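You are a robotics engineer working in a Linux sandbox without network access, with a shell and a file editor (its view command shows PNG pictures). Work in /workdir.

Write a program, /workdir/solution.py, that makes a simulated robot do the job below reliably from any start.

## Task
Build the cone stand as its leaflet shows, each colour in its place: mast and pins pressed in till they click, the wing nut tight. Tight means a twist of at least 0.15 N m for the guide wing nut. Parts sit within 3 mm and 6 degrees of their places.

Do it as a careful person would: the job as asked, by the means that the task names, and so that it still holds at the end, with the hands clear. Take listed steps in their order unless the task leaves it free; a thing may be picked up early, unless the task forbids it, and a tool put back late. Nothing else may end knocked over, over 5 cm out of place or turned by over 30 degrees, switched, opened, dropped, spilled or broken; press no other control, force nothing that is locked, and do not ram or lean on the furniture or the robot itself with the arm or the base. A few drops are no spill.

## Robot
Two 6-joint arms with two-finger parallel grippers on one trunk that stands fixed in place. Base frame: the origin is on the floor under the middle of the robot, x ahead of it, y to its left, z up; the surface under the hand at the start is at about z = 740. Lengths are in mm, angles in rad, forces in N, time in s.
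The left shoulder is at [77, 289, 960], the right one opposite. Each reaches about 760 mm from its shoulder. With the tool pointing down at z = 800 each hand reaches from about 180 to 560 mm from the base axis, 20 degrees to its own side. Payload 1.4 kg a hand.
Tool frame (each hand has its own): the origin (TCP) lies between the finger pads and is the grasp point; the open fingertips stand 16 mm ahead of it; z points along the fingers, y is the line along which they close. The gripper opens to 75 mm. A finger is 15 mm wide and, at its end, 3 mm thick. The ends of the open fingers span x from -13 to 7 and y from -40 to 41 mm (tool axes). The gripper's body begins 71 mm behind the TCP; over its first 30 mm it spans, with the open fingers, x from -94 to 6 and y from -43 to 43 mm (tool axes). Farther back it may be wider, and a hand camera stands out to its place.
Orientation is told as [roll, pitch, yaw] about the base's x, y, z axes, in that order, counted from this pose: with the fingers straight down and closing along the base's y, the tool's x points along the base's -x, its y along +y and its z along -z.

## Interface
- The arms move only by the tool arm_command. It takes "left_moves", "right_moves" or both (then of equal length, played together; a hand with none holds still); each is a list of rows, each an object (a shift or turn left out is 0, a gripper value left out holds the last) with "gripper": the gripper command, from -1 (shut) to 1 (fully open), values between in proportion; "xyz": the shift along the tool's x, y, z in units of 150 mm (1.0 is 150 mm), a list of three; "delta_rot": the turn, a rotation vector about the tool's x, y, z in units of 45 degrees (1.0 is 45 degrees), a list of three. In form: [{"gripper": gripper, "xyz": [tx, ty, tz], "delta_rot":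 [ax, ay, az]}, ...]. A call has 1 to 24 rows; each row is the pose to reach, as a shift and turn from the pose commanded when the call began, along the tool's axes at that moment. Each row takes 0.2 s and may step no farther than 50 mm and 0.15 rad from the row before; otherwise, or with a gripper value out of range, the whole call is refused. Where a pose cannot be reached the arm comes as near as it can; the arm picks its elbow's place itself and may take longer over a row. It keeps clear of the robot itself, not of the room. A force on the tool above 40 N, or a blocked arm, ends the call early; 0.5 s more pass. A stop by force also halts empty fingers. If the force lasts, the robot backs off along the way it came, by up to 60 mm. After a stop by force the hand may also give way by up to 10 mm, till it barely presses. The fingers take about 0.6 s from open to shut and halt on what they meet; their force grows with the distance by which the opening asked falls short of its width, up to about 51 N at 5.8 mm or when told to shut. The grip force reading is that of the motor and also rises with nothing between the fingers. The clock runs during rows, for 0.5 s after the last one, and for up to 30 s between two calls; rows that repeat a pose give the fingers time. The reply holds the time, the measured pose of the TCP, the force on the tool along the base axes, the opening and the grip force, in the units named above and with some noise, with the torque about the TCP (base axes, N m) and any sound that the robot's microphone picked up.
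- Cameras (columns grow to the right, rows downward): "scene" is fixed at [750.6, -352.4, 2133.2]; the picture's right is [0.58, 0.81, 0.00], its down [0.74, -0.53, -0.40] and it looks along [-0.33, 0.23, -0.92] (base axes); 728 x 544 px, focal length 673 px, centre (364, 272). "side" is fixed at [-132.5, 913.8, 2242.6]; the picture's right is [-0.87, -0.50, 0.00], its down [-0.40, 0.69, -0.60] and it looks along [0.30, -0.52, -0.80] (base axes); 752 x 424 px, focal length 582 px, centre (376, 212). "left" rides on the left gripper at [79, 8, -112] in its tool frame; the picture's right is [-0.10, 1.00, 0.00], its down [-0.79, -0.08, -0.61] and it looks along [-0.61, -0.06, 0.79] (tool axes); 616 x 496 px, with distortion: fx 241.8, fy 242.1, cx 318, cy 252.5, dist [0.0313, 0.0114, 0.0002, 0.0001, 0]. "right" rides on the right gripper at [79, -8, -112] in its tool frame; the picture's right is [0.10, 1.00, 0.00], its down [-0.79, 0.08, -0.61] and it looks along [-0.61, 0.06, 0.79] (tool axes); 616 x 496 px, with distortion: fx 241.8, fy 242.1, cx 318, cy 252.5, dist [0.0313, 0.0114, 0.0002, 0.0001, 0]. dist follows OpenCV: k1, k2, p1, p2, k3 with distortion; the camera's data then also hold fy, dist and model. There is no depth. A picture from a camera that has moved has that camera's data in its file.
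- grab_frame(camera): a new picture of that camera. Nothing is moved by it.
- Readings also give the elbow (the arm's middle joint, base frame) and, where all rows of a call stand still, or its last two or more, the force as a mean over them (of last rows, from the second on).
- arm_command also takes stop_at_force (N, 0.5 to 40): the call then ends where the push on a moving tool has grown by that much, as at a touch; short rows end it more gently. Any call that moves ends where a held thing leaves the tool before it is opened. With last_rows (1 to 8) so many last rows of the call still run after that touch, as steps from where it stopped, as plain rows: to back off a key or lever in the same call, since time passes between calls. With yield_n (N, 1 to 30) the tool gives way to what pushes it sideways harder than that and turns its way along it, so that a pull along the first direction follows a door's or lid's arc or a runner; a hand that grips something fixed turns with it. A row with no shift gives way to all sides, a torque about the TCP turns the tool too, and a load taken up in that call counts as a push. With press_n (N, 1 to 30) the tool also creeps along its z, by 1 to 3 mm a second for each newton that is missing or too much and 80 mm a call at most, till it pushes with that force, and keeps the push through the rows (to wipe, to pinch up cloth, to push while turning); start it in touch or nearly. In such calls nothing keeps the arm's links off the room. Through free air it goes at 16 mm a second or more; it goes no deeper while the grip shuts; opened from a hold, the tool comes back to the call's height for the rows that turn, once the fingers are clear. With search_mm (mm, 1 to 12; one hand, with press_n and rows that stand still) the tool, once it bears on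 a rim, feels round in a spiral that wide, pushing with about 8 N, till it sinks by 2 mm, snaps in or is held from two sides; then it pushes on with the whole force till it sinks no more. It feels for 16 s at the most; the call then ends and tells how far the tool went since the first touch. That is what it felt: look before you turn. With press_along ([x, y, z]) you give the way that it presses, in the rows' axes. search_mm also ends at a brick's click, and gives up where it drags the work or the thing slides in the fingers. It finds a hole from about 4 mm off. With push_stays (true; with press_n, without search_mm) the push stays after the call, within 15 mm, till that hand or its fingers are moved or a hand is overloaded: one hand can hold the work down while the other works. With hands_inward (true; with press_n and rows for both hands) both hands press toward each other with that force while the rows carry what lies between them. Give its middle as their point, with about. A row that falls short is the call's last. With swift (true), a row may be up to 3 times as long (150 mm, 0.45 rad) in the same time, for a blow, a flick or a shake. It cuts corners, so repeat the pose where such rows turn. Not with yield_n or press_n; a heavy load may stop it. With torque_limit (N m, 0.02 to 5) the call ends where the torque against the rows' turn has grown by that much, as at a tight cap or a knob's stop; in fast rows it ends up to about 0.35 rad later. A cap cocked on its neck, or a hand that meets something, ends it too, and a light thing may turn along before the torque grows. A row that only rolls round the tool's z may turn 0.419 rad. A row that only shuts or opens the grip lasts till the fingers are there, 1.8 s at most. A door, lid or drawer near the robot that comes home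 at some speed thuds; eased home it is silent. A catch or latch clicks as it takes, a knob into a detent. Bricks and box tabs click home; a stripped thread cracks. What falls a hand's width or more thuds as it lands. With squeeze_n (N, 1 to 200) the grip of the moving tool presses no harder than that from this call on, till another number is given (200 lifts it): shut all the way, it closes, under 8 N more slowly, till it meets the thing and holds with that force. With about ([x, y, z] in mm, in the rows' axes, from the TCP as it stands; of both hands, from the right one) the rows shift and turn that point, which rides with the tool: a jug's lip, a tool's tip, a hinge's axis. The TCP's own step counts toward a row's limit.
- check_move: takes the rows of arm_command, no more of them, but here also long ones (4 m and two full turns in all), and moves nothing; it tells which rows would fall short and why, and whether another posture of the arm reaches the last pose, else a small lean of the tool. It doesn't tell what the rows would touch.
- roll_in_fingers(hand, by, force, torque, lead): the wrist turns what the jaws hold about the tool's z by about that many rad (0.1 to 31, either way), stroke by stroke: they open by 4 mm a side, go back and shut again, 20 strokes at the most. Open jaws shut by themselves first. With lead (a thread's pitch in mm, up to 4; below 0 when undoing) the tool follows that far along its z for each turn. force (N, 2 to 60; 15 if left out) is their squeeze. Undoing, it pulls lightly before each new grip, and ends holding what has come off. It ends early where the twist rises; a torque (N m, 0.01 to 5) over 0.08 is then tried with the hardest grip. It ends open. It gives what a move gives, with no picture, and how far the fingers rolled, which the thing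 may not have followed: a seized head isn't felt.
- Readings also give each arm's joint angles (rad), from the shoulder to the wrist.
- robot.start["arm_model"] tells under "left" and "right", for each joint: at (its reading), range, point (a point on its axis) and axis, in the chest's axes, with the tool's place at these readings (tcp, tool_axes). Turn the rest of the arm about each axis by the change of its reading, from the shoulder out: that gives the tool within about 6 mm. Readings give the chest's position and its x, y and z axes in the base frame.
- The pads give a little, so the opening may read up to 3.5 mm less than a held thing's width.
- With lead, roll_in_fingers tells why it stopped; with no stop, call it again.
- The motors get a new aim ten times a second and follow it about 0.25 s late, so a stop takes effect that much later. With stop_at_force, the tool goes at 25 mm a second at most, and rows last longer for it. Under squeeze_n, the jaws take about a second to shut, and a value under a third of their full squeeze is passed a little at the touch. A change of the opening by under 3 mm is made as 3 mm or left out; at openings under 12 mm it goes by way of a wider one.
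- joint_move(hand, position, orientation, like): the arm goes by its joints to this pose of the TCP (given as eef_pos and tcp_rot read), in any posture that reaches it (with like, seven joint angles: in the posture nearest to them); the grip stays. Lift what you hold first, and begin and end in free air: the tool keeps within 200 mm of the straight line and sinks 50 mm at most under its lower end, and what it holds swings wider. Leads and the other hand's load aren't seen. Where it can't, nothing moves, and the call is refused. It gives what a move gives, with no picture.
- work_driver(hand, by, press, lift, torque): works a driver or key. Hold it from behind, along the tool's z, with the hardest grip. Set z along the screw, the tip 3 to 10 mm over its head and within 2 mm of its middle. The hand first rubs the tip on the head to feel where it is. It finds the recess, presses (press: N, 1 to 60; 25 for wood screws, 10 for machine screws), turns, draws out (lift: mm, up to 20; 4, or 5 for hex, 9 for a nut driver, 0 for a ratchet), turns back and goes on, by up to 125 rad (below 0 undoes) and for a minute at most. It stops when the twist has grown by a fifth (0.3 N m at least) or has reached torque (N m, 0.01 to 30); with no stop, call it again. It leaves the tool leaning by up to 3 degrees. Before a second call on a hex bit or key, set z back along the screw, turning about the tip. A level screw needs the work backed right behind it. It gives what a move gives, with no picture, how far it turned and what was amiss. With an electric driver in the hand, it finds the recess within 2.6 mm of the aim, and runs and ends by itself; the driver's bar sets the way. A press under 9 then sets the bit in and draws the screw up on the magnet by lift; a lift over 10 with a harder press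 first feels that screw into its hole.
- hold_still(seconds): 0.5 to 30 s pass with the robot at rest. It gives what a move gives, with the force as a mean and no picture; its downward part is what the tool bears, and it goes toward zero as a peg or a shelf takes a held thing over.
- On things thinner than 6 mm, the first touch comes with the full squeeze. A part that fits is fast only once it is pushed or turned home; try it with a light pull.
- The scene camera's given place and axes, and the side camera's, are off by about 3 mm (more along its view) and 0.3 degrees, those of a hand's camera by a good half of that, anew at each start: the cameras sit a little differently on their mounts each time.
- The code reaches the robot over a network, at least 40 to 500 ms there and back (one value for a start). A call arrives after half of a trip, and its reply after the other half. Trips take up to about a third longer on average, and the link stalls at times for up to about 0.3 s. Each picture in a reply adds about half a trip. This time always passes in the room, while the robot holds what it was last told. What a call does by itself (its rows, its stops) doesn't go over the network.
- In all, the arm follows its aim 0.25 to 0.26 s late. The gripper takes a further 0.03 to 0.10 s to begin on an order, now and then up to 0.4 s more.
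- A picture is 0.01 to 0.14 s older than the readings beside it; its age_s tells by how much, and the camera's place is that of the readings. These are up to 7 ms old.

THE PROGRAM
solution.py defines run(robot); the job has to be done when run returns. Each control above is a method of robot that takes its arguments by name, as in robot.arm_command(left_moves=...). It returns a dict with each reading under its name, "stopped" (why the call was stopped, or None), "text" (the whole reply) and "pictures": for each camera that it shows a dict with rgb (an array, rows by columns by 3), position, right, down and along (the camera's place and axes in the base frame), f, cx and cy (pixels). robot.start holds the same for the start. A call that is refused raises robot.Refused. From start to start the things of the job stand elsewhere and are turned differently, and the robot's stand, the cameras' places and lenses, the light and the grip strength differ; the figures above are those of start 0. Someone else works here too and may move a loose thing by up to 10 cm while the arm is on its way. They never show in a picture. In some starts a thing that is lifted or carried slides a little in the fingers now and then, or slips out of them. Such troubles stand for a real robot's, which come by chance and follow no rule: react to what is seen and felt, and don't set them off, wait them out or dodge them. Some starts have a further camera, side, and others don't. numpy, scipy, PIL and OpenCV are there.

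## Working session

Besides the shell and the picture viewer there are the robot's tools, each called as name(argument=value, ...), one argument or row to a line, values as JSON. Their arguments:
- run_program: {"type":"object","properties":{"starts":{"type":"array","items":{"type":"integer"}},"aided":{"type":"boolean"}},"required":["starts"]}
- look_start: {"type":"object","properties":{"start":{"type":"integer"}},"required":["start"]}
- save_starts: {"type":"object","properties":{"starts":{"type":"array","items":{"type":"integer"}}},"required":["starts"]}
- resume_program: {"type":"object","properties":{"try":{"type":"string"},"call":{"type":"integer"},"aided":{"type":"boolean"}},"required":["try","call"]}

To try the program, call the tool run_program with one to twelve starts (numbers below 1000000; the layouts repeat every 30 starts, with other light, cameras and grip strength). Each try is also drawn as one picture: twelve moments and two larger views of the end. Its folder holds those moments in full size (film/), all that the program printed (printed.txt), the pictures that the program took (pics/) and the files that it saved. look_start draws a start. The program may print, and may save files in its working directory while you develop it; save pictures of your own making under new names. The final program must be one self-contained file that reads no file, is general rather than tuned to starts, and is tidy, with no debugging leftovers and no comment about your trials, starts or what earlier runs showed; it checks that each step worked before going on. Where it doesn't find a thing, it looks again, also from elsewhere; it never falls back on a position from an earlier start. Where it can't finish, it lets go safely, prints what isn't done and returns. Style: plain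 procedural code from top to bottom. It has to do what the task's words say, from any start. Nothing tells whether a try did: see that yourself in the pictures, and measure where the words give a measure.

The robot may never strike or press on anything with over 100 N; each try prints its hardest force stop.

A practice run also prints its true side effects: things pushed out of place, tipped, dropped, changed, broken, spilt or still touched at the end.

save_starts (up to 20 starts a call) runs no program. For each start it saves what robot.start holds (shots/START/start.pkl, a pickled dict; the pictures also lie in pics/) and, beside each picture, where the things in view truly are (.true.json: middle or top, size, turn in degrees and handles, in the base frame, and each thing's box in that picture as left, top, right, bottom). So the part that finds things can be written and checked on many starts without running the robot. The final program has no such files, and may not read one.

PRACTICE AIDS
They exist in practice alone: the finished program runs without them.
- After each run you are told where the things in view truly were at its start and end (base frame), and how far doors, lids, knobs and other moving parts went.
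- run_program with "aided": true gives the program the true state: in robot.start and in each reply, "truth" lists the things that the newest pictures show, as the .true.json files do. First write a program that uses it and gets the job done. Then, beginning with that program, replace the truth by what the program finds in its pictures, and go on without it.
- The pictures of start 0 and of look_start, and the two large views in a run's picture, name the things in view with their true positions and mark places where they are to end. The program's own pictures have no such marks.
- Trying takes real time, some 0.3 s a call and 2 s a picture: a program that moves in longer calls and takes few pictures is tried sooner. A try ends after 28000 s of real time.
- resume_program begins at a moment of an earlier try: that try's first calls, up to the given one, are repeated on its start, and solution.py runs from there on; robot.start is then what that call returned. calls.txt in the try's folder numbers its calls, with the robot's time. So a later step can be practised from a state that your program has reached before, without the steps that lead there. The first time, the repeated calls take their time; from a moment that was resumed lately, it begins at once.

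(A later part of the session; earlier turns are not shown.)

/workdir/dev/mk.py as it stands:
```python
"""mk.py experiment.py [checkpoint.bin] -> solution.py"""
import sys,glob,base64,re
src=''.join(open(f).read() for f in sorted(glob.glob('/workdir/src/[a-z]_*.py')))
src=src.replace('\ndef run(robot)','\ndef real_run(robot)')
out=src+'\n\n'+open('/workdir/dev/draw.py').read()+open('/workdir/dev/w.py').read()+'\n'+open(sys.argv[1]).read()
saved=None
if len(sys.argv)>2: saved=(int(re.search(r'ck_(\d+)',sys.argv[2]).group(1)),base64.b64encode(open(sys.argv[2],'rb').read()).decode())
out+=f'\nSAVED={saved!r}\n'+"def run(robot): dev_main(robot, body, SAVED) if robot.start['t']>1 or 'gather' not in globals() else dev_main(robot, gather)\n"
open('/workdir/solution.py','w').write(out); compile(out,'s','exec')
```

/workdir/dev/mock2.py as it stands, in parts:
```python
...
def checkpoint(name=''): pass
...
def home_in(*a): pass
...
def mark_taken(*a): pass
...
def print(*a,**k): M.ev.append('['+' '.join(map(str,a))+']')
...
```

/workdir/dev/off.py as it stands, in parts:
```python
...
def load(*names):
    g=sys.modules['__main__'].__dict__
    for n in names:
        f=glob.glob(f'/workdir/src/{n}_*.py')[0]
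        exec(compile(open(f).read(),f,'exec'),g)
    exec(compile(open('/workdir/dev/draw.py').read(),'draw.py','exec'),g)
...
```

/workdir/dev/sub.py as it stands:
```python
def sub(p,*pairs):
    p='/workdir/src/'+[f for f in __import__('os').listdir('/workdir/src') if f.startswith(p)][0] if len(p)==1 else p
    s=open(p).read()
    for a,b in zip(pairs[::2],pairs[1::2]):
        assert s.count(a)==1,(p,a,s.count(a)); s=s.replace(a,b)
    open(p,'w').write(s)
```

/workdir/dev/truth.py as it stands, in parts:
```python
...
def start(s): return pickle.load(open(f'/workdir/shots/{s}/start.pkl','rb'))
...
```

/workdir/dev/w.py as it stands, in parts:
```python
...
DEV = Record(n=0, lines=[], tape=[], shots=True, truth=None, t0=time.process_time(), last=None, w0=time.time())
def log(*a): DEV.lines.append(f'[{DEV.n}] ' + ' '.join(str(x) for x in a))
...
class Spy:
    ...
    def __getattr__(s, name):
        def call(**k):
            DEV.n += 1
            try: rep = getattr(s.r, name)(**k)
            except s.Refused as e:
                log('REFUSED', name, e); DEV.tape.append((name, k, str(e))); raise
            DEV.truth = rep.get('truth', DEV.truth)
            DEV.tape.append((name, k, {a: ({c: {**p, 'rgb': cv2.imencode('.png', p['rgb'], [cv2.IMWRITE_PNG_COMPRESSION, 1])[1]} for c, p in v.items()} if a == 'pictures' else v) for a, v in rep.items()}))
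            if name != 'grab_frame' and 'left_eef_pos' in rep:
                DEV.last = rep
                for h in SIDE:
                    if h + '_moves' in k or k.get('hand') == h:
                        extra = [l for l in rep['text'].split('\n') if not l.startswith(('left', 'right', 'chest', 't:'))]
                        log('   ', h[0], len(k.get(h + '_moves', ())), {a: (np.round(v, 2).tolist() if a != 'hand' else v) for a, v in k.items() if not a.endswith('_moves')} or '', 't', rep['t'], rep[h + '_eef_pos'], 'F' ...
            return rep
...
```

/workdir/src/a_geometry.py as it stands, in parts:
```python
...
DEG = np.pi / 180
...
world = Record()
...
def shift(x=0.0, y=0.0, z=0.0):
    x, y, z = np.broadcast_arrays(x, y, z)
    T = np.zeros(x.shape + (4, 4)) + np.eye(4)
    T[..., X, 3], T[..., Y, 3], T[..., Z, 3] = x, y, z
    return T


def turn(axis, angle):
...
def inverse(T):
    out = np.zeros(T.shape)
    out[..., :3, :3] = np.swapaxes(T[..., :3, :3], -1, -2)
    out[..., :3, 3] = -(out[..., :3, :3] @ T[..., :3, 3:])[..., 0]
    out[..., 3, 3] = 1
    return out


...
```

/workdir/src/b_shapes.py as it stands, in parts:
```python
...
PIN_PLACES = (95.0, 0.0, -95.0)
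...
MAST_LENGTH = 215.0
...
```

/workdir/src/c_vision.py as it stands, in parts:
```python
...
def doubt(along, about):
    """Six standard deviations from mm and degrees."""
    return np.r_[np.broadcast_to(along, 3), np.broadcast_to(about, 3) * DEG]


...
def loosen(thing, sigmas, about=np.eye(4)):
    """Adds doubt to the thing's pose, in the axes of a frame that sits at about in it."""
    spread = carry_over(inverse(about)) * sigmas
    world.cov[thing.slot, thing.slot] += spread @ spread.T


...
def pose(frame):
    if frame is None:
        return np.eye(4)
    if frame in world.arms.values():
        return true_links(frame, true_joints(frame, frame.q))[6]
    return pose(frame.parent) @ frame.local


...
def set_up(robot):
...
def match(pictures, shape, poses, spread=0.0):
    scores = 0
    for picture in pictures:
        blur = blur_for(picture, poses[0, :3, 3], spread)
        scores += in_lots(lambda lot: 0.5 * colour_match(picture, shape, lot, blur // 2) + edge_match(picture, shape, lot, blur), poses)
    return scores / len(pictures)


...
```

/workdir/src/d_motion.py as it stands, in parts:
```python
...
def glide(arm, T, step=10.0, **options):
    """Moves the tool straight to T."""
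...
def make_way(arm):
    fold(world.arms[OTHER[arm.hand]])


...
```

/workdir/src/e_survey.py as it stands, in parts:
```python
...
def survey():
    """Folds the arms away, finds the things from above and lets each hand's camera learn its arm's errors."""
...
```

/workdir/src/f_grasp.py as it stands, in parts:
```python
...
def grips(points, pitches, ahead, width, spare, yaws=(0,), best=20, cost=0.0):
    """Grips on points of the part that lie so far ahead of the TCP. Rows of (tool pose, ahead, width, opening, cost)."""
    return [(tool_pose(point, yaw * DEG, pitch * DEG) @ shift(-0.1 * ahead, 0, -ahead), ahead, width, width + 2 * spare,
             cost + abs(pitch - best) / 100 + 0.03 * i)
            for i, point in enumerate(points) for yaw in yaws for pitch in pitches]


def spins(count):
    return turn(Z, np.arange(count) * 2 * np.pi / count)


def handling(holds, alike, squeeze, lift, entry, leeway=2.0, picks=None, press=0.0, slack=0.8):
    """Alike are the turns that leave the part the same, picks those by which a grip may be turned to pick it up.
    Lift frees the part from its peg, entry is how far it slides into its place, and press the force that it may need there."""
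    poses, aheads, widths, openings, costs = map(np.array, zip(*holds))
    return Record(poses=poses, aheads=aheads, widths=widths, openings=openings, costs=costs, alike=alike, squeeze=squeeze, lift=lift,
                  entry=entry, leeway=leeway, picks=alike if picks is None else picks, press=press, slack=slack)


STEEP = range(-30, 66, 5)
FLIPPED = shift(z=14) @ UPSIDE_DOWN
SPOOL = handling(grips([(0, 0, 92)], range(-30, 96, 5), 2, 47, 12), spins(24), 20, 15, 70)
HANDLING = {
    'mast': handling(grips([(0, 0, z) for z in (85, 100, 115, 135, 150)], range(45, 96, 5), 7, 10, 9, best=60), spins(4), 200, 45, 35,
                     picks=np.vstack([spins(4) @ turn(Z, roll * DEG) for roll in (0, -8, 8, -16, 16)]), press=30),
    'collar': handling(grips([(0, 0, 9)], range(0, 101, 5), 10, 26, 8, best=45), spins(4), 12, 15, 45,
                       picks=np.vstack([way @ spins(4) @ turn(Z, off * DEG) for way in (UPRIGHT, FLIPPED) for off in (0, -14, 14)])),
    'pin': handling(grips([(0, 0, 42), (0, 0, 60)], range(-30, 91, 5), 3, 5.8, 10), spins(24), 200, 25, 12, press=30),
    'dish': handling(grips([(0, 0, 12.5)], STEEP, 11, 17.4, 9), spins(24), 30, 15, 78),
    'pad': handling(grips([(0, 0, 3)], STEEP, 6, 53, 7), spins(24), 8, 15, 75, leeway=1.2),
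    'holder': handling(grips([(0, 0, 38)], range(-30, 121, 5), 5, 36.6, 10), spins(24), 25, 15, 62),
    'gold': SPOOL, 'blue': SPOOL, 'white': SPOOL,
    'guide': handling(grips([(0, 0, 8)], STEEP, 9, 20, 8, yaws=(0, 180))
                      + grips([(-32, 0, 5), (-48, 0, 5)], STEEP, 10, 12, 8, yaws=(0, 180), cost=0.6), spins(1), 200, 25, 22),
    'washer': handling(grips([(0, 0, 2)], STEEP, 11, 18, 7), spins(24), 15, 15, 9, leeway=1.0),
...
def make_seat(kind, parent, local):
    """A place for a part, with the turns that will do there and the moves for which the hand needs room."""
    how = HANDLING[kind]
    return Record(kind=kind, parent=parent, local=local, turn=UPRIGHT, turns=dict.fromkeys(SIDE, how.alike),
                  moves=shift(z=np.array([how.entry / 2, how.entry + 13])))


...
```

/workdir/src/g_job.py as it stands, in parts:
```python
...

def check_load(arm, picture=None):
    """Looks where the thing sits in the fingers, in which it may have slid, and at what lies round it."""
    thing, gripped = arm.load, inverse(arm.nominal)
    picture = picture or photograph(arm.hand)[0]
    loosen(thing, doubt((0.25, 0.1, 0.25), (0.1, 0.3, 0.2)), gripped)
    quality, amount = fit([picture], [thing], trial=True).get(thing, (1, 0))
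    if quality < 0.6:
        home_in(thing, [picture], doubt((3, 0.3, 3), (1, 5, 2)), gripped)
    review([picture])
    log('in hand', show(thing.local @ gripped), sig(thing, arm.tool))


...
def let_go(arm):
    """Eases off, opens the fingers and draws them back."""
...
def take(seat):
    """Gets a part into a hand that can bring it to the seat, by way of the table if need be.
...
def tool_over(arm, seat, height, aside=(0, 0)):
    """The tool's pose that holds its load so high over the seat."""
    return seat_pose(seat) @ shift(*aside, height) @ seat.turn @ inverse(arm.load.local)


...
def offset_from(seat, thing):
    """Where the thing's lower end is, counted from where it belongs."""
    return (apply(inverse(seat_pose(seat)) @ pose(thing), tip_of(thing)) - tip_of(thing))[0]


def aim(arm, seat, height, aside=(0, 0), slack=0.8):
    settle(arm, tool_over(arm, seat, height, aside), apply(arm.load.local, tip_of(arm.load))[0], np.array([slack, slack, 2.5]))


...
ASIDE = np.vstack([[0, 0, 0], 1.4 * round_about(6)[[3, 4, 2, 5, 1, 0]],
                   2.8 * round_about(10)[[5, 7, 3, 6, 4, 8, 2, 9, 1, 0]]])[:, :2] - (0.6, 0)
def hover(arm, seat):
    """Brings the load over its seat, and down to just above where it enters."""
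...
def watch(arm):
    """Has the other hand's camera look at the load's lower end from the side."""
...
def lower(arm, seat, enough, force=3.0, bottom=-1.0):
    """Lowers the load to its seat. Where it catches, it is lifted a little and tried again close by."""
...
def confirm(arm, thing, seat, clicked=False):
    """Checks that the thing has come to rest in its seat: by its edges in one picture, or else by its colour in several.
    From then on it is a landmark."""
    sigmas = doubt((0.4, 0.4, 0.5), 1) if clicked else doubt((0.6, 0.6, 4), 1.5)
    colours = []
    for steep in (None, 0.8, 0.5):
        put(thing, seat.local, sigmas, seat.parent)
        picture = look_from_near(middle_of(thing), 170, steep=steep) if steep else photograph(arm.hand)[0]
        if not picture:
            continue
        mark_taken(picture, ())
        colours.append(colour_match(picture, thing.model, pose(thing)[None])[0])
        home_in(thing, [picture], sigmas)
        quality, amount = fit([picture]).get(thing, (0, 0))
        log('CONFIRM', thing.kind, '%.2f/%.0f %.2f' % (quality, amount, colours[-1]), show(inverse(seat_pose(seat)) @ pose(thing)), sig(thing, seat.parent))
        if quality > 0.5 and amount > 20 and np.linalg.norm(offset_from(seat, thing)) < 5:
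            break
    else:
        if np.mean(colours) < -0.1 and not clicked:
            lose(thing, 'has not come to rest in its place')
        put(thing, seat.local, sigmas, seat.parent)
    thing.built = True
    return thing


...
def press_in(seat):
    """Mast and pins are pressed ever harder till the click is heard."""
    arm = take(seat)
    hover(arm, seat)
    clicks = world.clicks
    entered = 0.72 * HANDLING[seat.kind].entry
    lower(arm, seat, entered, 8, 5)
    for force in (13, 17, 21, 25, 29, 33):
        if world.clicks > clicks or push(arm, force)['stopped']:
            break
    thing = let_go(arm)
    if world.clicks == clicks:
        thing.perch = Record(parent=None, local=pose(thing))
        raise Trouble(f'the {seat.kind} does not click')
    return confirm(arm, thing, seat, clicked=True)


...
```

```bash
cd /workdir && cat src/c_vision.py | tail -n +421; cat dev/x13.py; cat dev/crop.py
```

```text
            samples, facing = outline(thing.model, inverse(view)[:3, 3])
            ends = apply(view, samples[facing, None, :3] + samples[facing, None, 3:] * np.array([[-0.5], [0.5]]))
            cv2.polylines(taken, project(picture, ends[ends[:, 0, Z] > 20]).round().astype(np.int32), False, 1, 2)
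        for _, corners in thing.model.solids[bool(thing.model.deck):]:
            points = apply(view, corners + 8 * (thing.kind in ROUGH) * np.sign(corners - corners.mean(0)))
            if points[:, Z].min() > 20:
                hull = cv2.convexHull(project(picture, points).round().astype(np.int32))
                cv2.fillConvexPoly(taken, hull, 1)
                cv2.polylines(taken, [hull], True, 1, 2)
    picture.taken = taken > 0


def blur_for(picture, place, spread):
    """The blur that suits a search with this spread in mm."""
    pixels = spread * picture.lens.f[0] / np.linalg.norm(place - picture.pose[:3, 3])
    return (0, 1, 2, 4, 8)[np.searchsorted((1.2, 2.5, 5, 10), pixels)]


def match(pictures, shape, poses, spread=0.0):
    scores = 0
    for picture in pictures:
        blur = blur_for(picture, poses[0, :3, 3], spread)
        scores += in_lots(lambda lot: 0.5 * colour_match(picture, shape, lot, blur // 2) + edge_match(picture, shape, lot, blur), poses)
    return scores / len(pictures)


def climb(score, spread, rounds=6, count=120):
    """The step, drawn ever more narrowly from this spread (a matrix), that scores best."""
    best = np.zeros(len(spread))
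    for scale in np.geomspace(1, 0.06, rounds):
        steps = best + scale * world.random.normal(size=(count, spread.shape[1])) @ spread.T
        steps[0] = best
        scores = score(steps, scale)
        order = np.argsort(-scores)
        best = steps[order[:1 if scale < 0.07 else 4]].mean(0)
    return best, scores[order[0]]


def root(cov):
    values, vectors = np.linalg.eigh(cov)
    return vectors * np.sqrt(np.maximum(values, 0))


def nudge(rows, step):
    """Corrects the filter's values, not its doubts, so that these rows make that step."""
    correct(world.cov @ rows.T @ np.linalg.lstsq(rows @ world.cov @ rows.T, step, rcond=1e-12)[0])


def aim_roughly(picture):
    """Finds the pose of a camera that may be off by many pixels."""
    rows = sway(picture.camera)
    spread = root(rows @ world.cov @ rows.T)
    angle = np.linalg.norm(spread[3:5]) + np.linalg.norm(spread[:2]) / 400
    if angle * picture.lens.f[0] < 5:
        return
    mark_taken(picture, ())
    marks = [(thing, inverse(picture.pose) @ pose(thing)) for thing in known()
             if thing.kind not in ('table', 'pin', 'washer', 'nut') and thing.model.paint]

    def score(steps, scale):
        cameras = picture.pose @ inverse(step_pose(steps))
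        return sum(match([picture], thing.model, cameras @ view, 0.6 * scale * angle * np.linalg.norm(view[:3, 3]))
                   for thing, view in marks)

    nudge(rows, climb(score, spread, rounds=7, count=200)[0])
    picture.pose = pose(picture.camera)


def home_in(thing, pictures, sigmas, about=np.eye(4)):
    """If the thing matches the pictures clearly better close by, moves it there and loosens its pose."""
    start = pose(thing) @ about
    for picture in pictures:
        mark_taken(picture, ())
    reach = np.linalg.norm(sigmas[:3]) + 0.5 * np.linalg.norm(sigmas[3:]) * thing.model.radius

    def score(steps, scale):
        return (match(pictures, thing.model, start @ step_pose(steps) @ inverse(about), 0.4 * reach * scale)
                - 0.004 * np.sum(np.square(steps / (sigmas + 1e-9)), 1))

    step, best = climb(score, np.diag(sigmas), rounds=8)
    gain = best - score(np.zeros((1, 6)), 0.06)[0]
    log('  home', thing.kind, '%.2f gain %.2f' % (best, gain), step / doubt(1, 1))
    if gain > 0.08:
        thing.local = thing.local @ about @ step_pose(step) @ inverse(about)
        loosen(thing, 0.6 * sigmas, about)


def edge_peaks(picture, pixels, normals, reach):
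    """Offsets and strengths of the three clearest edges along each normal."""
    steps = np.arange(-2 * reach - 4, 2 * reach + 5) * 0.5
    profile = 0
    for aside in (-1, 0, 1):
        at = (pixels[:, None] + steps[:, None] * normals[:, None] + aside * normals[:, None, ::-1] * (-1, 1)).astype(np.float32)
        profile = profile + cv2.remap(picture.rgb, at[..., 0], at[..., 1], cv2.INTER_CUBIC, borderMode=cv2.BORDER_REPLICATE) / 3
    taps = np.arange(-3, 4) * 0.5
    kernel = taps * np.exp(-taps ** 2 / 0.845)
    slope = np.linalg.norm(cv2.filter2D(profile, -1, (kernel / (kernel @ taps))[None].astype(np.float32)), axis=2)[:, 3:-3]
    before, here, after = slope[:, :-2], slope[:, 1:-1], slope[:, 2:]
    peaks = np.where((here > before) & (here >= after), here, 0)
    offsets = steps[4:-4] + 0.25 * (before - after) / np.minimum(before - 2 * here + after, -1e-6)
    order = np.argsort(-peaks, 1)[:, :3]
    return np.take_along_axis(offsets, order, 1), np.take_along_axis(peaks, order, 1)


def trace(sight):
    """Pixels, normals and weights of a sight's samples, and how they move with the thing's pose."""
    view = sight.view @ step_pose(sight.step)
    points = sight.samples[:, :3]
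    seen = apply(view, points)
    pixels = project(sight.picture, seen)
    along = project(sight.picture, apply(view, points + sight.samples[:, 3:])) - pixels
    normals = unit(along[:, ::-1] * (1, -1))
    moves = np.stack([np.sum((project(sight.picture, seen + 0.01 * axis) - pixels) * normals, 1) / 0.01
                      for axis in view[:3, :3].T], 1)
    sight.pixels, sight.normals, sight.weights = pixels, normals, np.minimum(np.linalg.norm(along, axis=1) / 2, 1)
    sight.moves = np.hstack([moves, np.cross(points, moves)])


def sights_of(picture, things):
    """The edges that the picture should show, thing by thing."""
    eye = picture.pose[:3, 3]
    marks = [(thing, pose(thing), sway(thing), np.eye(4)) for thing in things]
    arm = world.arms.get(picture.name)
    if arm and not arm.load and arm.opening > 20:
        marks += [(tip, pose(arm.tool), sway(arm.tool), tip.local) for tip in arm.fingers]
    sights = []
    for thing, T, rows, inner in marks:
        view = inverse(picture.pose) @ T
        samples, facing = outline(thing.model, inverse(view @ inner)[:3, 3])
        samples = np.hstack([apply(inner, samples[:, :3]), samples[:, 3:] @ inner[:3, :3].T])
        if thing.kind != 'finger':
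            seen = apply(view, samples[:, :3])
            facing &= in_sight(picture, seen, project(picture, seen)) & (abs(apply(T, samples[:, :3])[:, Z] - TABLE + 14) > 15.3)
        if facing.sum() >= 8:
            sights.append(Record(picture=picture, thing=thing, view=view, samples=samples[facing], step=np.zeros(6),
                                 rows=rows - carry_over(view) @ sway(picture.camera), points=apply(T, samples[facing, :3])))
    if not sights:
        return []
    points = np.vstack([sight.points for sight in sights])
    covered = np.any([hidden_by(thing, eye, points, 0.4) for thing in known()], 0)
    for sight, lost in zip(sights, np.split(covered, np.cumsum([len(sight.points) for sight in sights]))):
        sight.samples = sight.samples[~lost]
    return [sight for sight in sights if len(sight.samples) >= 8]


def sight_floor(sight):
    """The doubt that stays however many samples agree, since light and blur shift whole edges."""
    centre = sight.samples[:, :3].mean(0)
    ray = centre - inverse(sight.view)[:3, 3]
    distance = np.linalg.norm(ray)
    spread = sight.pixels - sight.pixels.mean(0)
    size, width = np.sqrt(np.mean(spread ** 2)) + 1, np.mean(abs(np.sum(spread * sight.normals, 1))) + 1
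    axes = shift(*centre)
    axes[:3, :3] = np.linalg.svd(ray[None])[2][::-1].T
    axes[:3, X] *= np.linalg.det(axes[:3, :3])
    across = distance / sight.picture.lens.f[0]
    floor = carry_over(inverse(axes)) * 0.2 * np.array([across, across, distance / width, 2 / size, 2 / size, 0.7 / size])
    return floor @ floor.T


def fit(pictures, things=None, trial=False):
    """Fits the filter to pictures of one moment, unless it is a trial. Returns for each thing how well and how much it was seen."""
    things = known() if things is None else things
    sights = [sight for picture in pictures for sight in sights_of(picture, [t for t in things if t.kind not in ROUGH])]
    if not sights:
        return {}
    rows = np.vstack([sight.rows for sight in sights])
    prior = rows @ world.cov @ rows.T
    for i, sight in enumerate(sights):
        sight.block = slice(6 * i, 6 * i + 6)
        trace(sight)
        prior[sight.block, sight.block] += sight_floor(sight)
        sight.spread = np.sqrt(np.sum(sight.moves @ prior[sight.block, sight.block] * sight.moves, 1)).clip(0.5, 5)
        sight.trusted = True
    scales = [scale for scale in (1, 0.6, 0.35, 0.2) if scale * max(sight.spread.max() for sight in sights) > 0.8] + [0, 0]
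    for last, scale in enumerate(scales, 1 - len(scales)):
        for sight in sights:
            trace(sight)
            sight.kernel = np.maximum(scale * sight.spread, 0.55)[:, None]
            offsets, strengths = edge_peaks(sight.picture, sight.pixels, sight.normals, int(2 * sight.kernel.max() + 1.5))
            sight.offsets = offsets + (sight.moves @ sight.step)[:, None]
            sight.merits = np.clip((strengths - 3) / 10, 0, 1) * strengths / np.maximum(strengths[:, :1], 1e-6)
        for _ in range(3):
            certainty, pull = np.zeros(prior.shape), np.zeros(len(prior))
            for sight in sights:
                odds = sight.merits * np.exp(-0.5 * ((sight.offsets - (sight.moves @ sight.step)[:, None]) / sight.kernel) ** 2)
                odds /= odds.sum(1, keepdims=True) + 0.1
                sight.quality = odds.sum(1) @ sight.weights / (sight.weights.sum() + 1e-6)
                sight.trusted &= last < 0 or sight.quality > 0.33
                weights = sight.trusted * 0.3 * sight.weights / sight.kernel[:, 0] ** 2
                certainty[sight.block, sight.block] = sight.moves.T @ (sight.moves * (weights * odds.sum(1))[:, None])
                pull[sight.block] = sight.moves.T @ (weights * np.sum(odds * sight.offsets, 1))
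            system = np.eye(len(prior)) + certainty @ prior
            lever = np.linalg.solve(system, pull)
            for sight in sights:
                sight.step = prior[sight.block] @ lever
    if not trial:
        gain = world.cov @ rows.T
        correct(gain @ lever)
        world.cov -= gain @ np.linalg.solve(system, certainty) @ gain.T
        world.cov = (world.cov + world.cov.T) / 2
    verdicts = {}
    for picture in pictures:
        picture.pose, picture.sights = pose(picture.camera), [sight for sight in sights if sight.picture is picture]
    for sight in sights:
        good, amount = verdicts.get(sight.thing, (0, 0))
        verdicts[sight.thing] = (good + sight.quality * sight.weights.sum(), amount + sight.weights.sum())
    return {thing: (good / (amount + 1e-6), amount) for thing, (good, amount) in verdicts.items()}


ROUGH = ('table', 'leaflet', 'neighbours', 'trunk')


# ---------------------------------------------------------------- searching

def floor_under(points, without=None):
    """The height of the table, or of the deck that lies on it, under these points."""
    height = np.full(points.shape[:-1], TABLE)
    for thing in known():
        if thing.model.deck and thing is not without:
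            half_x, half_y, top = thing.model.deck
            local = apply(inverse(pose(thing)), points)
            height = np.where((abs(local[..., X]) < half_x) & (abs(local[..., Y]) < half_y), TABLE + top, height)
    return height


def laid_down(thing, poses):
    """The poses, raised or lowered till the thing touches what is under it."""
    skin = apply(poses, thing.model.skin)
    floor = TABLE if thing.model.deck or thing.kind in ROUGH else floor_under(skin, thing)
    return shift(z=np.max(floor - skin[..., Z], -1) - 30 * (thing.kind == 'table')) @ poses


def on_table(points):
    local = apply(inverse(pose(known('table')[0])), points)
    return (abs(local[..., X] - 415) < 407) & (abs(local[..., Y] + 437) < 429)


def search(thing, pictures, centre, radius, rests=None, yaws=None, seeds=6):
    """Looks for the thing lying about. Returns guesses (score, pose, doubts), the best one first."""
    shape = thing.model
    centred = shift(*-shape.middle)
    pitch = float(np.clip(shape.radius / 9, 3, 12)) if thing.kind not in ('mast', 'guide', 'rack', 'pin') else 5.0
    x, y = np.meshgrid(*[np.arange(-r, r + 1, pitch) for r in np.broadcast_to(radius, 2)])
    places = np.c_[x.ravel(), y.ravel(), 0 * x.ravel()] + (*centre[:2], 0)
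    fixture = shape.deck or thing.kind in ROUGH
    places = places if fixture else places[on_table(places)]
    places[:, Z] = TABLE if fixture else floor_under(places, thing)
    for picture in pictures:
        mark_taken(picture, [other for other in known() if other is not thing and other.kind not in ('table', 'neighbours')
                             and not (other.kind == 'rack' and thing.kind in ('mast', 'guide'))])
    found = []
    for rest in (shape.rests if rests is None else rests) if len(places) else ():
        period = 2 * np.pi / (1 if abs(rest[Z, Z]) < 0.999 else shape.repeats or 1e9)
        turns = np.arange(0, period, np.clip(1.3 * pitch / shape.radius, 3 * DEG, 20 * DEG)) if yaws is None else yaws
        lying = shift(z=-apply(rest @ centred, shape.skin)[:, Z].min() - 30 * (thing.kind == 'table')) @ rest @ centred
        height = (lying @ np.r_[shape.middle, 1])[Z]
        fits = 0
        for picture in pictures:
            points = apply(inverse(picture.pose), places + (0, 0, height))
            pixels = project(picture, points)
            size = int(np.clip(0.3 * shape.radius * picture.lens.f[0] / np.abs(points[:, Z]).mean(), 2, 12))
            hints = cv2.dilate(likeness(picture, next(iter(shape.paint)), 1) * ~picture.taken, np.ones((size, size)))
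            fits = fits + read_at(hints, pixels) * in_sight(picture, points, pixels)
        likely = places if fixture else places[fits > 0.4 * fits.max()]
        likely = likely[world.random.permutation(len(likely))[:6000]]
        for yaw in turns if len(likely) else ():
            poses = shift(*likely.T) @ turn(Z, yaw) @ lying
            scores = in_lots(lambda lot: sum(colour_match(picture, shape, lot, blur_for(picture, likely[0], pitch / 2), 24)
                                             for picture in pictures), poses)
            poses = poses[np.argsort(-scores)[:30 + 1500 // len(turns)]]
            scores = match(pictures, shape, poses, pitch / 2)
            found += [(scores[i], poses[i].copy(), rest, height) for i in np.argsort(-scores)[:3 + 40 // len(turns)]]
    chosen = []
    for _, T, rest, height in sorted(found, key=lambda entry: -entry[0]):
        if len(chosen) < seeds and all(mismatch(shape, T, other) > 0.35 * min(shape.radius, 60) for other, _, _ in chosen):
            chosen.append((T, rest, height))
    return sorted((settle_guess(thing, pictures, *guess, pitch) for guess in chosen), key=lambda entry: -entry[0])


def mismatch(shape, A, B):
    """How far apart two poses of a shape are."""
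    return np.linalg.norm(apply(A, shape.skin[::5]) - apply(B, shape.skin[::5]), axis=1).mean()


def settle_guess(thing, pictures, T, rest, height, pitch):
    """Refines a guess. A thing may lean where it lies at the edge of a deck."""
    shape = thing.model
    middle = shift(*apply(T, shape.middle[None])[0])
    around = floor_under(apply(T, shape.skin[None] + 4 * round_about(4)[:, None]), thing)
    leans = np.ptp(around) > 0 and not shape.deck and thing.kind not in ('mast', *ROUGH)
    spread = doubt((0.7 * pitch, 0.7 * pitch, 0), (10 * leans, 10 * leans, np.clip(50 * pitch / shape.radius, 2, 12)))

    def poses(steps):
        return laid_down(thing, middle @ step_pose(steps) @ inverse(middle) @ T)

    def score(steps, scale):
        tried = poses(steps)
        centres = apply(tried, shape.middle[None])[:, 0]
        propped = np.maximum(centres[:, Z] - height - floor_under(centres, thing), 0) * leans
        unusual = 0.1 * (rest is not shape.rests[0] and thing.kind != 'nut')
        return match(pictures, shape, tried, 0.7 * pitch * scale) - unusual - 0.005 * propped - 0.08 * np.hypot(steps[:, 3], steps[:, 4])

    step, best = climb(score, np.diag(spread), rounds=12 if leans else 6)
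    tilted = np.hypot(step[3], step[4]) > 5 * DEG
    step[3:5] *= tilted
    T = poses(step[None])[0]
    lean = 6 if tilted else 3 if leans or thing.kind == 'nut' else 0.15
    sigmas = doubt((2, 2, 0.1 + lean / 4), (lean, lean, np.clip(150 / shape.radius, 1, 6)))
    return best, T, np.concatenate([np.sqrt(T[:3, :3].T ** 2 @ half ** 2) for half in (sigmas[:3], sigmas[3:])])
def rel(name,seat,thing): log(name,'rel',show(inverse(seat_pose(seat))@pose(thing)),sig(thing,seat.parent))
def screw_on(seat):
    seat.turns=dict.fromkeys(SIDE,spins(36)); seat.moves=[shift(z=8),shift(z=21),turn(Z,-25*DEG)@shift(z=5),turn(Z,-50*DEG)@shift(z=5)]
    arm,seat=take(seat); nut=arm.load; hover(arm,seat)
    watch(arm); aim(arm,seat,11,slack=0.5); rel('watch',seat,nut); checkpoint('aimed')
    sink(arm,seat,(0,0),3); rel('sunk',seat,nut); checkpoint('sunk')
    C=shift(*pose(nut)[:3,3]); T=inverse(C)@pose(arm.tool)
    for a in range(0,100,20):
        tools=C@turn(Z,-(a+np.array([5,10,15,20,20]))*DEG)@T
        if reach_room(arm,tools).min()<0.01: break
        play(arm,joints_at(arm,tools),touching=True,force=4); rel('turned',seat,nut)
    push(arm,0); checkpoint('turned'); photograph('left','right')
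    let_go(arm); photograph('left','right')
_do=do
def do(*s):
    DEV.k+=1
    if DEV.k<=len(world.done): return world.done[DEV.k-1]
    log('STEP',s[1]); r=_do(*s); world.done.append(r); checkpoint('done '+s[1]); return r
def body(robot):
    if not hasattr(world,'base'): set_up(robot); survey(); world.done=[]; checkpoint('survey')
    DEV.k=0; build()
"""crop.py run out cols size scale n[:x,y,z] ... : raw pictures of these calls, cropped round a base-frame point (default: the TCP), upright"""
import sys,pickle,cv2,numpy as np
sys.path.insert(0,'/workdir/dev'); from mont import mont
run,out,cols,size,sc=sys.argv[1],sys.argv[2],int(sys.argv[3]),int(sys.argv[4]),float(sys.argv[5])
start,saved,tape=pickle.load(open(run+'/tape.pkl','rb')); first=saved[0] if saved else 0; ims=[]; P=None
for a in sys.argv[6:]:
    n,*p=a.split(':'); n=int(n)
    if p: P=np.array(p[0].split(','),float) if p[0] else None
    while tape[n-1-first][0]!='grab_frame': n+=1
    (name,d),=tape[n-1-first][2]['pictures'].items(); im=cv2.imdecode(d['rgb'],1)[...,::-1]
    if P is None: c=(d['cx'],d['cy']+5)
    else:
        v=np.array([d['right'],d['down'],d['along']])@(P-d['position']); c=(d['cx']+d['f']*v[0]/v[2],d['cy']+d['f']*v[1]/v[2])
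    im=cv2.getRectSubPix(np.ascontiguousarray(im),(size,size),(float(c[0]),float(c[1])))
    if d['down'][2]>0: im=im[::-1,::-1]
    im=cv2.resize(im,None,fx=sc,fy=sc,interpolation=cv2.INTER_CUBIC); cv2.putText(im,f'{n} {name}',(3,14),0,0.5,(0,255,255),1); ims.append(im)
cv2.imwrite(out,mont(ims,cols))
```

```bash
cd /workdir && cp -r src /tmp/src_bak_1140 && cat > /tmp/e.py <<'EOF'
import sys; sys.path.insert(0,'/workdir/dev')
from sub import sub
sub('f',"picks=None, press=0.0, slack=0.8):","picks=None, press=0.0, slack=0.8, short=0.0, enough=5.0):",
"""    Lift frees the part from its peg, entry is how far it slides into its place, and press the force that it may need there.\"\"\"""",
"""    Lift frees the part from its peg, entry is how far it slides into its place, and press the force that it may need there.
    The hand can bring it to so far short of its place; from enough over that it finds its way by itself.\"\"\"""",
"press=press, slack=slack)","press=press, slack=slack, short=short, enough=enough)",
"spins(24), 20, 15, 70)","spins(24), 20, 15, 70, slack=1.5, enough=21)",
"spins(24), 30, 15, 78),","spins(24), 30, 15, 78, enough=23),",
"spins(24), 8, 15, 75, leeway=1.2),","spins(24), 8, 15, 66, leeway=1.2, slack=2.0, short=9, enough=1.5),",
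"spins(24), 25, 15, 62),","spins(24), 25, 15, 62, enough=18),",
"spins(1), 200, 25, 22),","spins(1), 200, 25, 22, enough=6.5),")
sub('g',"""    arm = take(seat)
    hover(arm, seat)
    lower(arm, seat, max(5, 0.3 * HANDLING[seat.kind].entry))
    return confirm(arm, let_go(arm), seat)
""","""    how = HANDLING[seat.kind]
    low = make_seat(seat.kind, seat.parent, shift(z=how.short) @ seat.local)
    arm = take(low)
    hover(arm, low)
    lower(arm, low, how.enough)
    return confirm(arm, let_go(arm), seat)
""",
"""    if quality < 0.6:
        home_in(thing, [picture], doubt((3, 0.3, 3), (1, 5, 2)), gripped)
""","""    if quality < 0.6:
        find_swing(arm, picture)
        home_in(thing, [picture], doubt((3, 0.3, 3), (1, 5, 2)), gripped)
""",
"""def check_load(arm, picture=None):""","""def find_swing(arm, picture):
    \"\"\"Follows a load that has swung far about the line between the fingertips.\"\"\"
    thing, pivot = arm.load, shift(*arm.grip_point)
    angles = np.arange(-90, 91, 3) * DEG
    swung = pivot @ turn(Y, angles) @ inverse(pivot) @ thing.local
    mark_taken(picture, ())
    scores = match([picture], thing.model, pose(arm.tool) @ swung, 1.5)
    log('  swing %.0f %.2f gain %.2f' % (angles[scores.argmax()] / DEG, scores.max(), scores.max() - scores[abs(angles) < 7 * DEG].max()))
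    if scores.max() > scores[abs(angles) < 7 * DEG].max() + 0.12:
        thing.local = swung[scores.argmax()]
        loosen(thing, doubt((1, 0, 1), (0, 3, 0)), inverse(thing.local) @ pivot)


def check_load(arm, picture=None):""")
sub('/workdir/dev/w.py',"""            DEV.n += 1
""","""            DEV.n += 1
            if DEV.n > getattr(DEV, 'cap', 1150): raise RuntimeError('call cap')
""")
EOF
python3 /tmp/e.py; python3 - <<'EOF'
import pickle
for s in (6,7,9,22,25,3,2,0,1,5,8,11):
    d=pickle.load(open(f'/workdir/shots/{s}/start.pkl','rb')); print(s,d['left_eef_pos'],d['right_eef_pos'])
EOF
grep -n "pad" runs/032_start37/log.txt | grep -E "PLAN|CONFIRM" | head -8 | cut -c1-170
```

```text
6 [316.7, 302.1, 960.8] [298.1, -401.2, 959.9]
7 [343.7, 191.8, 961.7] [305.3, -300.5, 961.4]
9 [307.7, 243.8, 960.8] [397.6, -299.5, 962.2]
22 [330.5, 217.8, 961.3] [274.6, -442.6, 994.4]
25 [352.5, 174.7, 962.1] [305.8, -303.0, 961.3]
3 [267.4, 61.1, 961.6] [244.8, -487.7, 960.4]
2 [316.1, 107.7, 961.8] [267.2, -461.1, 959.6]
0 [317.3, 105.7, 961.4] [350.5, -180.2, 961.5]
1 [258.0, 85.6, 1002.0] [305.0, -300.8, 998.4]
5 [313.8, 110.4, 961.9] [260.9, -467.7, 960.5]
8 [296.8, 263.3, 985.4] [300.3, -397.8, 959.7]
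11 [271.8, 285.3, 960.3] [308.8, -372.6, 957.0]
1038:[568] PLAN pad right 11 0.9 [ 374.2 -390.7  774. ] [-179.5   24.8  166. ]
1122:[614] CONFIRM pad 0.43/133 0.42 [-0.4  0.1 10.7] [ 3.9 -2.5  0.5] [0.49 0.49 0.71 1.19 1.18 1.75]
1128:[618] CONFIRM pad 0.10/133 -0.35 [ 0.7 -0.   1.7] [-0.3  1.   0.8] [0.7  0.7  4.66 1.75 1.75 1.75]
1132:[620] CONFIRM pad 0.34/130 0.32 [ 0.5 -0.5  8.6] [ 1.9 -0.2 -1.6] [0.66 0.3  0.59 0.93 1.1  1.75]
1136:[621] PLAN pad right 11 1.1 [ 372.3 -319.5  774.1] [-179.5   24.7 -179. ]
1164:[636] PLAN pad right 11 1.3 [ 370.5 -247.8  774.2] [-179.7   24.9 -164.1]
1257:[686] CONFIRM pad 0.39/134 0.29 [-0.5 -0.  13.4] [-0.7 -1.4  0.3] [0.63 0.3  0.75 1.18 1.25 1.75]
1261:[688] CONFIRM pad 0.39/139 0.28 [ 0.1 -0.5 11.5] [-0.6 -4.4  0.2] [0.62 0.31 0.68 1.09 1.14 1.75]
```

```bash
cd /workdir && grep -h CONFIRM runs/032_start*/log.txt | awk '{k=$3; a[k]=a[k]" "$4":"$5} END{for(k in a) print k, substr(a[k],1,420)}'
```

```text
gold  0.68/274:0.76
guide  0.68/344:0.60
dish  0.80/113:0.95 0.80/117:0.95 0.86/117:0.89 0.81/114:0.92 0.79/119:0.94 0.84/113:0.79 0.84/111:0.91 0.84/116:0.89 0.85/116:0.91 0.79/113:0.88 0.83/115:0.82 0.80/115:-0.22 0.81/110:0.96 0.83/114:0.91 0.84/114:0.91
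washer  0.85/34:0.29
pad  0.88/92:0.65 0.86/120:0.57 0.36/134:0.33 0.14/137:-0.07 0.37/124:-0.14 0.87/123:0.78 0.52/118:-0.45 0.42/134:0.02 0.27/140:0.19 0.16/129:-0.12 0.11/124:0.31 0.35/97:0.82 0.53/23:0.32 0.88/94:0.67 0.43/133:0.42 0.10/133:-0.35 0.34/130:0.32 0.39/134:0.29 0.39/139:0.28 0.39/129:0.12 0.51/125:-0.28 0.12/138:0.43 0.34/127:0.29 0.88/93:0.59 0.40/130:-0.10 0.37/136:0.56 0.39/130:0.42
white  0.69/156:0.78
pin  0.83/126:0.74 0.84/129:0.42 0.85/135:0.62 0.84/138:0.43 0.85/125:0.67 0.84/122:0.60 0.86/130:0.33 0.88/140:0.40 0.83/142:0.51 0.85/140:0.51 0.86/126:0.33 0.84/138:0.54 0.87/140:0.40 0.84/139:0.38 0.84/139:0.31
holder  0.83/140:0.90 0.83/137:0.96 0.85/137:0.75 0.85/141:0.64 0.78/127:0.90 0.55/147:0.93 0.88/140:0.80 0.84/154:0.86 0.87/157:0.95 0.84/138:0.84 0.83/138:0.96
mast  0.87/83:-0.35 0.86/90:0.35 0.85/72:0.02 0.82/94:-0.04 0.88/76:0.19
blue  0.60/259:0.73
collar  0.88/52:0.77 0.86/52:0.22 0.90/52:0.33 0.89/52:0.39 0.91/52:0.56
```

```bash
cd /workdir && for d in runs/029_* runs/03[012]_*; do echo $d $(tail -1 $d/log.txt | cut -d' ' -f1) $(grep -h TROUBLE $d/log.txt | cut -d' ' -f3- | sort | uniq -c | tr -s ' ' | tr '\n' ';'); done | cut -c1-260; cat dev/tune.py
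```

```text
runs/029_start1 [19]
runs/029_start10 [28]
runs/029_start14 [21]
runs/029_start2 [26]
runs/029_start22 [28]
runs/029_start25 [39]
runs/029_start3 [28]
runs/029_start5 [20]
runs/029_start6 [27]
runs/029_start7 [29]
runs/029_start8 [22]
runs/029_start9 [28]
runs/030_start0 [170]
runs/031_start10 [450] 6 the pad was missed by the fingers;
runs/031_start6 [156] 4 the mast does not click; 2 the mast has moved;
runs/031_start9 [429] 6 the pad was missed by the fingers;
runs/032_start32 [2214] 7 the holder does not go into its place; 7 the pad was missed by the fingers; 3 the pin does not go into its place;
runs/032_start33 [1512] 5 the holder does not go into its place; 2 the holder is not where it was; 6 the pad was missed by the fingers;
runs/032_start36 [708] 1 the pad has left the fingers; 12 the pad was missed by the fingers; 1 the pin does not go into its place;
runs/032_start37 [786] 8 the pad was missed by the fingers; 2 the pin does not go into its place;
runs/032_start39 [1314] 1 the collar is not where it was; 3 the pad has left the fingers; 8 the pad was missed by the fingers; 1 the pin does not go into its place;
runs/032_start52 [86] 6 the mast has moved; 1 the mast is not where it was;
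import sys; sys.path.insert(0,'/workdir/dev'); import rp, glob
DEV.shots=False
kind=sys.argv[1]
def holder(p): r0,r1,z1,r2,h=p; return model(cone(0,r0,z1,r1,'green',bore=3.4,rims=(-1,)),cone(z1,r1,50,r2,'green',bore=3.4,rims=(1,)),round_hole(h,50),round_hole(h,0,-1))
def spool2(p,c): z0,r0,z1,r1,r2,h=p; return model(cone(z0,r0,z1,r1,c,bore=16),cone(z1,r2+.3,115,r2,'cream',bore=13,rims=(1,)),round_hole(h,115),bulk(cone(0,27,10,27,'cream')))
def dish(p): R,zr,r,h=p; return model(round_hole(R,zr),cone(4,r,16,r,'cream',bore=3.2,rims=(1,)),round_hole(h,16),bulk(cone(0,36,4,39,'cream')))
make,p0,kinds={'holder':(lambda p,k:holder(p),[22.2,16.6,46,14,3.4],['holder']),'spool':(spool2,[10,31.3,107,21.6,14.7,12.3],['gold','blue']),'dish':(lambda p,k:dish(p),[43,9,8.7,3.2],['dish'])}[kind]
data=[]
for run in sorted(glob.glob('/workdir/runs/029_start*')):
    cks=sorted(glob.glob(run+'/ck_*'))
    if len(cks)<4: continue
    for n in range(6,40):
        t=ck(cks[0])
        try:
            if t.tape[n-1][0]!='grab_frame' or t.tape[n-1][1]['camera']=='scene': continue
        except IndexError: break
        p=t.picture(n)
        ths=[x for x in known(*kinds) if np.linalg.norm(middle_of(x)-p.pose[:3,3])<(200 if kind=='holder' else 270)]
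        if not ths: continue
        fit([p],[x for x in known() if x not in ths])
        p.maps={}; p.tints=None; p.sights=None
        for x in ths: loosen(x,doubt((1,1,.3),.3))
        if fit([p],ths,trial=True): data.append((dict(world.__dict__),p,ths))
print(len(data))
def score(p):
    ms={k:make(p,k) for k in kinds}; g=a=0
    for w,pic,ths in data:
        world.__dict__.update(w)
        for x in ths: x.model=ms[x.kind]
        for t,(q,n) in fit([pic],ths,trial=True).items():
            if t.kind!='finger': g+=q*n; a+=n
    return g/a
p=np.array(p0,float); best=score(p); print(p,best)
for step in (1,.5,.25,.12):
  for _ in range(2):
    for i in range(len(p)):
        for s in (1,-1):
            while True:
                q=p.copy(); q[i]+=s*step*(2 if p[i]>44 or (kind=='spool' and i==0) else 1); v=score(q)
                if v<=best: break
                p,best=q,v
  print(p,best,flush=True)
```

```bash
cd /workdir && cat > /tmp/e.py <<'EOF'
import sys; sys.path.insert(0,'/workdir/dev')
from sub import sub
sub('g',"""    hover(arm, low)
    lower(arm, low, how.enough)
""","""    hover(arm, low)
    if how.short:
        glide(arm, tool_over(arm, low, 11), 8)
        check_load(arm)
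        aim(arm, low, 8, ASIDE[0])
    lower(arm, low, how.enough)
""",
"""    colours = []
    for steep""","""    colours, clear_view = [], False
    for steep""",
"""        if quality > 0.5 and amount > 20 and np.linalg.norm(offset_from(seat, thing)) < 5:
            break
    else:
        if np.mean(colours) < -0.1 and not clicked:""","""        if quality > 0.53 and amount > 20 and np.linalg.norm(offset_from(seat, thing)) < 5:
            break
        clear_view |= amount > 60
    else:
        if (clear_view or np.mean(colours) < -0.1) and not clicked:""")
EOF
python3 /tmp/e.py
cat > dev/x14.py <<'EOF'
def which(robot):
    y=robot.start['left_eef_pos'][1]
    return min({302.1:6,191.8:7,243.8:9,217.8:22,174.7:25,61.1:3,107.7:2,105.7:0}.items(),key=lambda e:abs(e[0]-y))[1]
_pick=pick_up
def pick_up(hold):
    _pick(hold)
    if hold.thing.kind=='pad': watch(hold.arm); make_way(hold.arm)
_do=do
def do(*s):
    DEV.k+=1
    if DEV.k<=len(world.done): return world.done[DEV.k-1]
    log('STEP',s[1]); world.variety=0; r=s[0](make_seat(s[1],s[2],shift(*s[3:]))) if s[1] in ('pad','nut') else _do(*s); world.done.append(r); checkpoint('done '+s[1]); return r
def body(robot):
    if not hasattr(world,'base'): set_up(robot); world.which=which(robot); survey(); world.done=[]; checkpoint('survey')
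    DEV.k=0; DEV.cap=420; base=world.base
    if world.which in (3,2,0):
        ahead,sq={3:(6,8),2:(6,20),0:(9,8)}[world.which]
        HANDLING['pad']=handling(grips([(0, 0, 3)], STEEP, ahead, 53, 7), spins(24), sq, 15, 66, leeway=1.2, slack=2.0, short=15-ahead, enough=1.5+(ahead-6))
        for y in PIN_PLACES:
            pin=do(press_in,'pin',base,0,y,20); do(slip_on,'dish',pin,0,0,8)
            try: do(slip_on,'pad',pin,0,0,11)
            except Trouble as t:
                log('TROUBLE',t); DEV.k-=1
                for a in world.arms.values():
                    if a.load: return
            if y==0: break
    else:
        mast=do(press_in,'mast',base,75,0,11)
        do(slip_on,'guide',mast,0,0,MAST_LENGTH); do(slip_on,'washer',mast,0,0,MAST_LENGTH+12); do(screw_on,'nut',mast,0,0,MAST_LENGTH+14)
EOF
python3 dev/mk.py dev/x14.py && (OMP_NUM_THREADS=1 nohup python3 dev/tune.py spool > /tmp/tune_spool.txt 2>&1 &)
```

```text
(no output)
```

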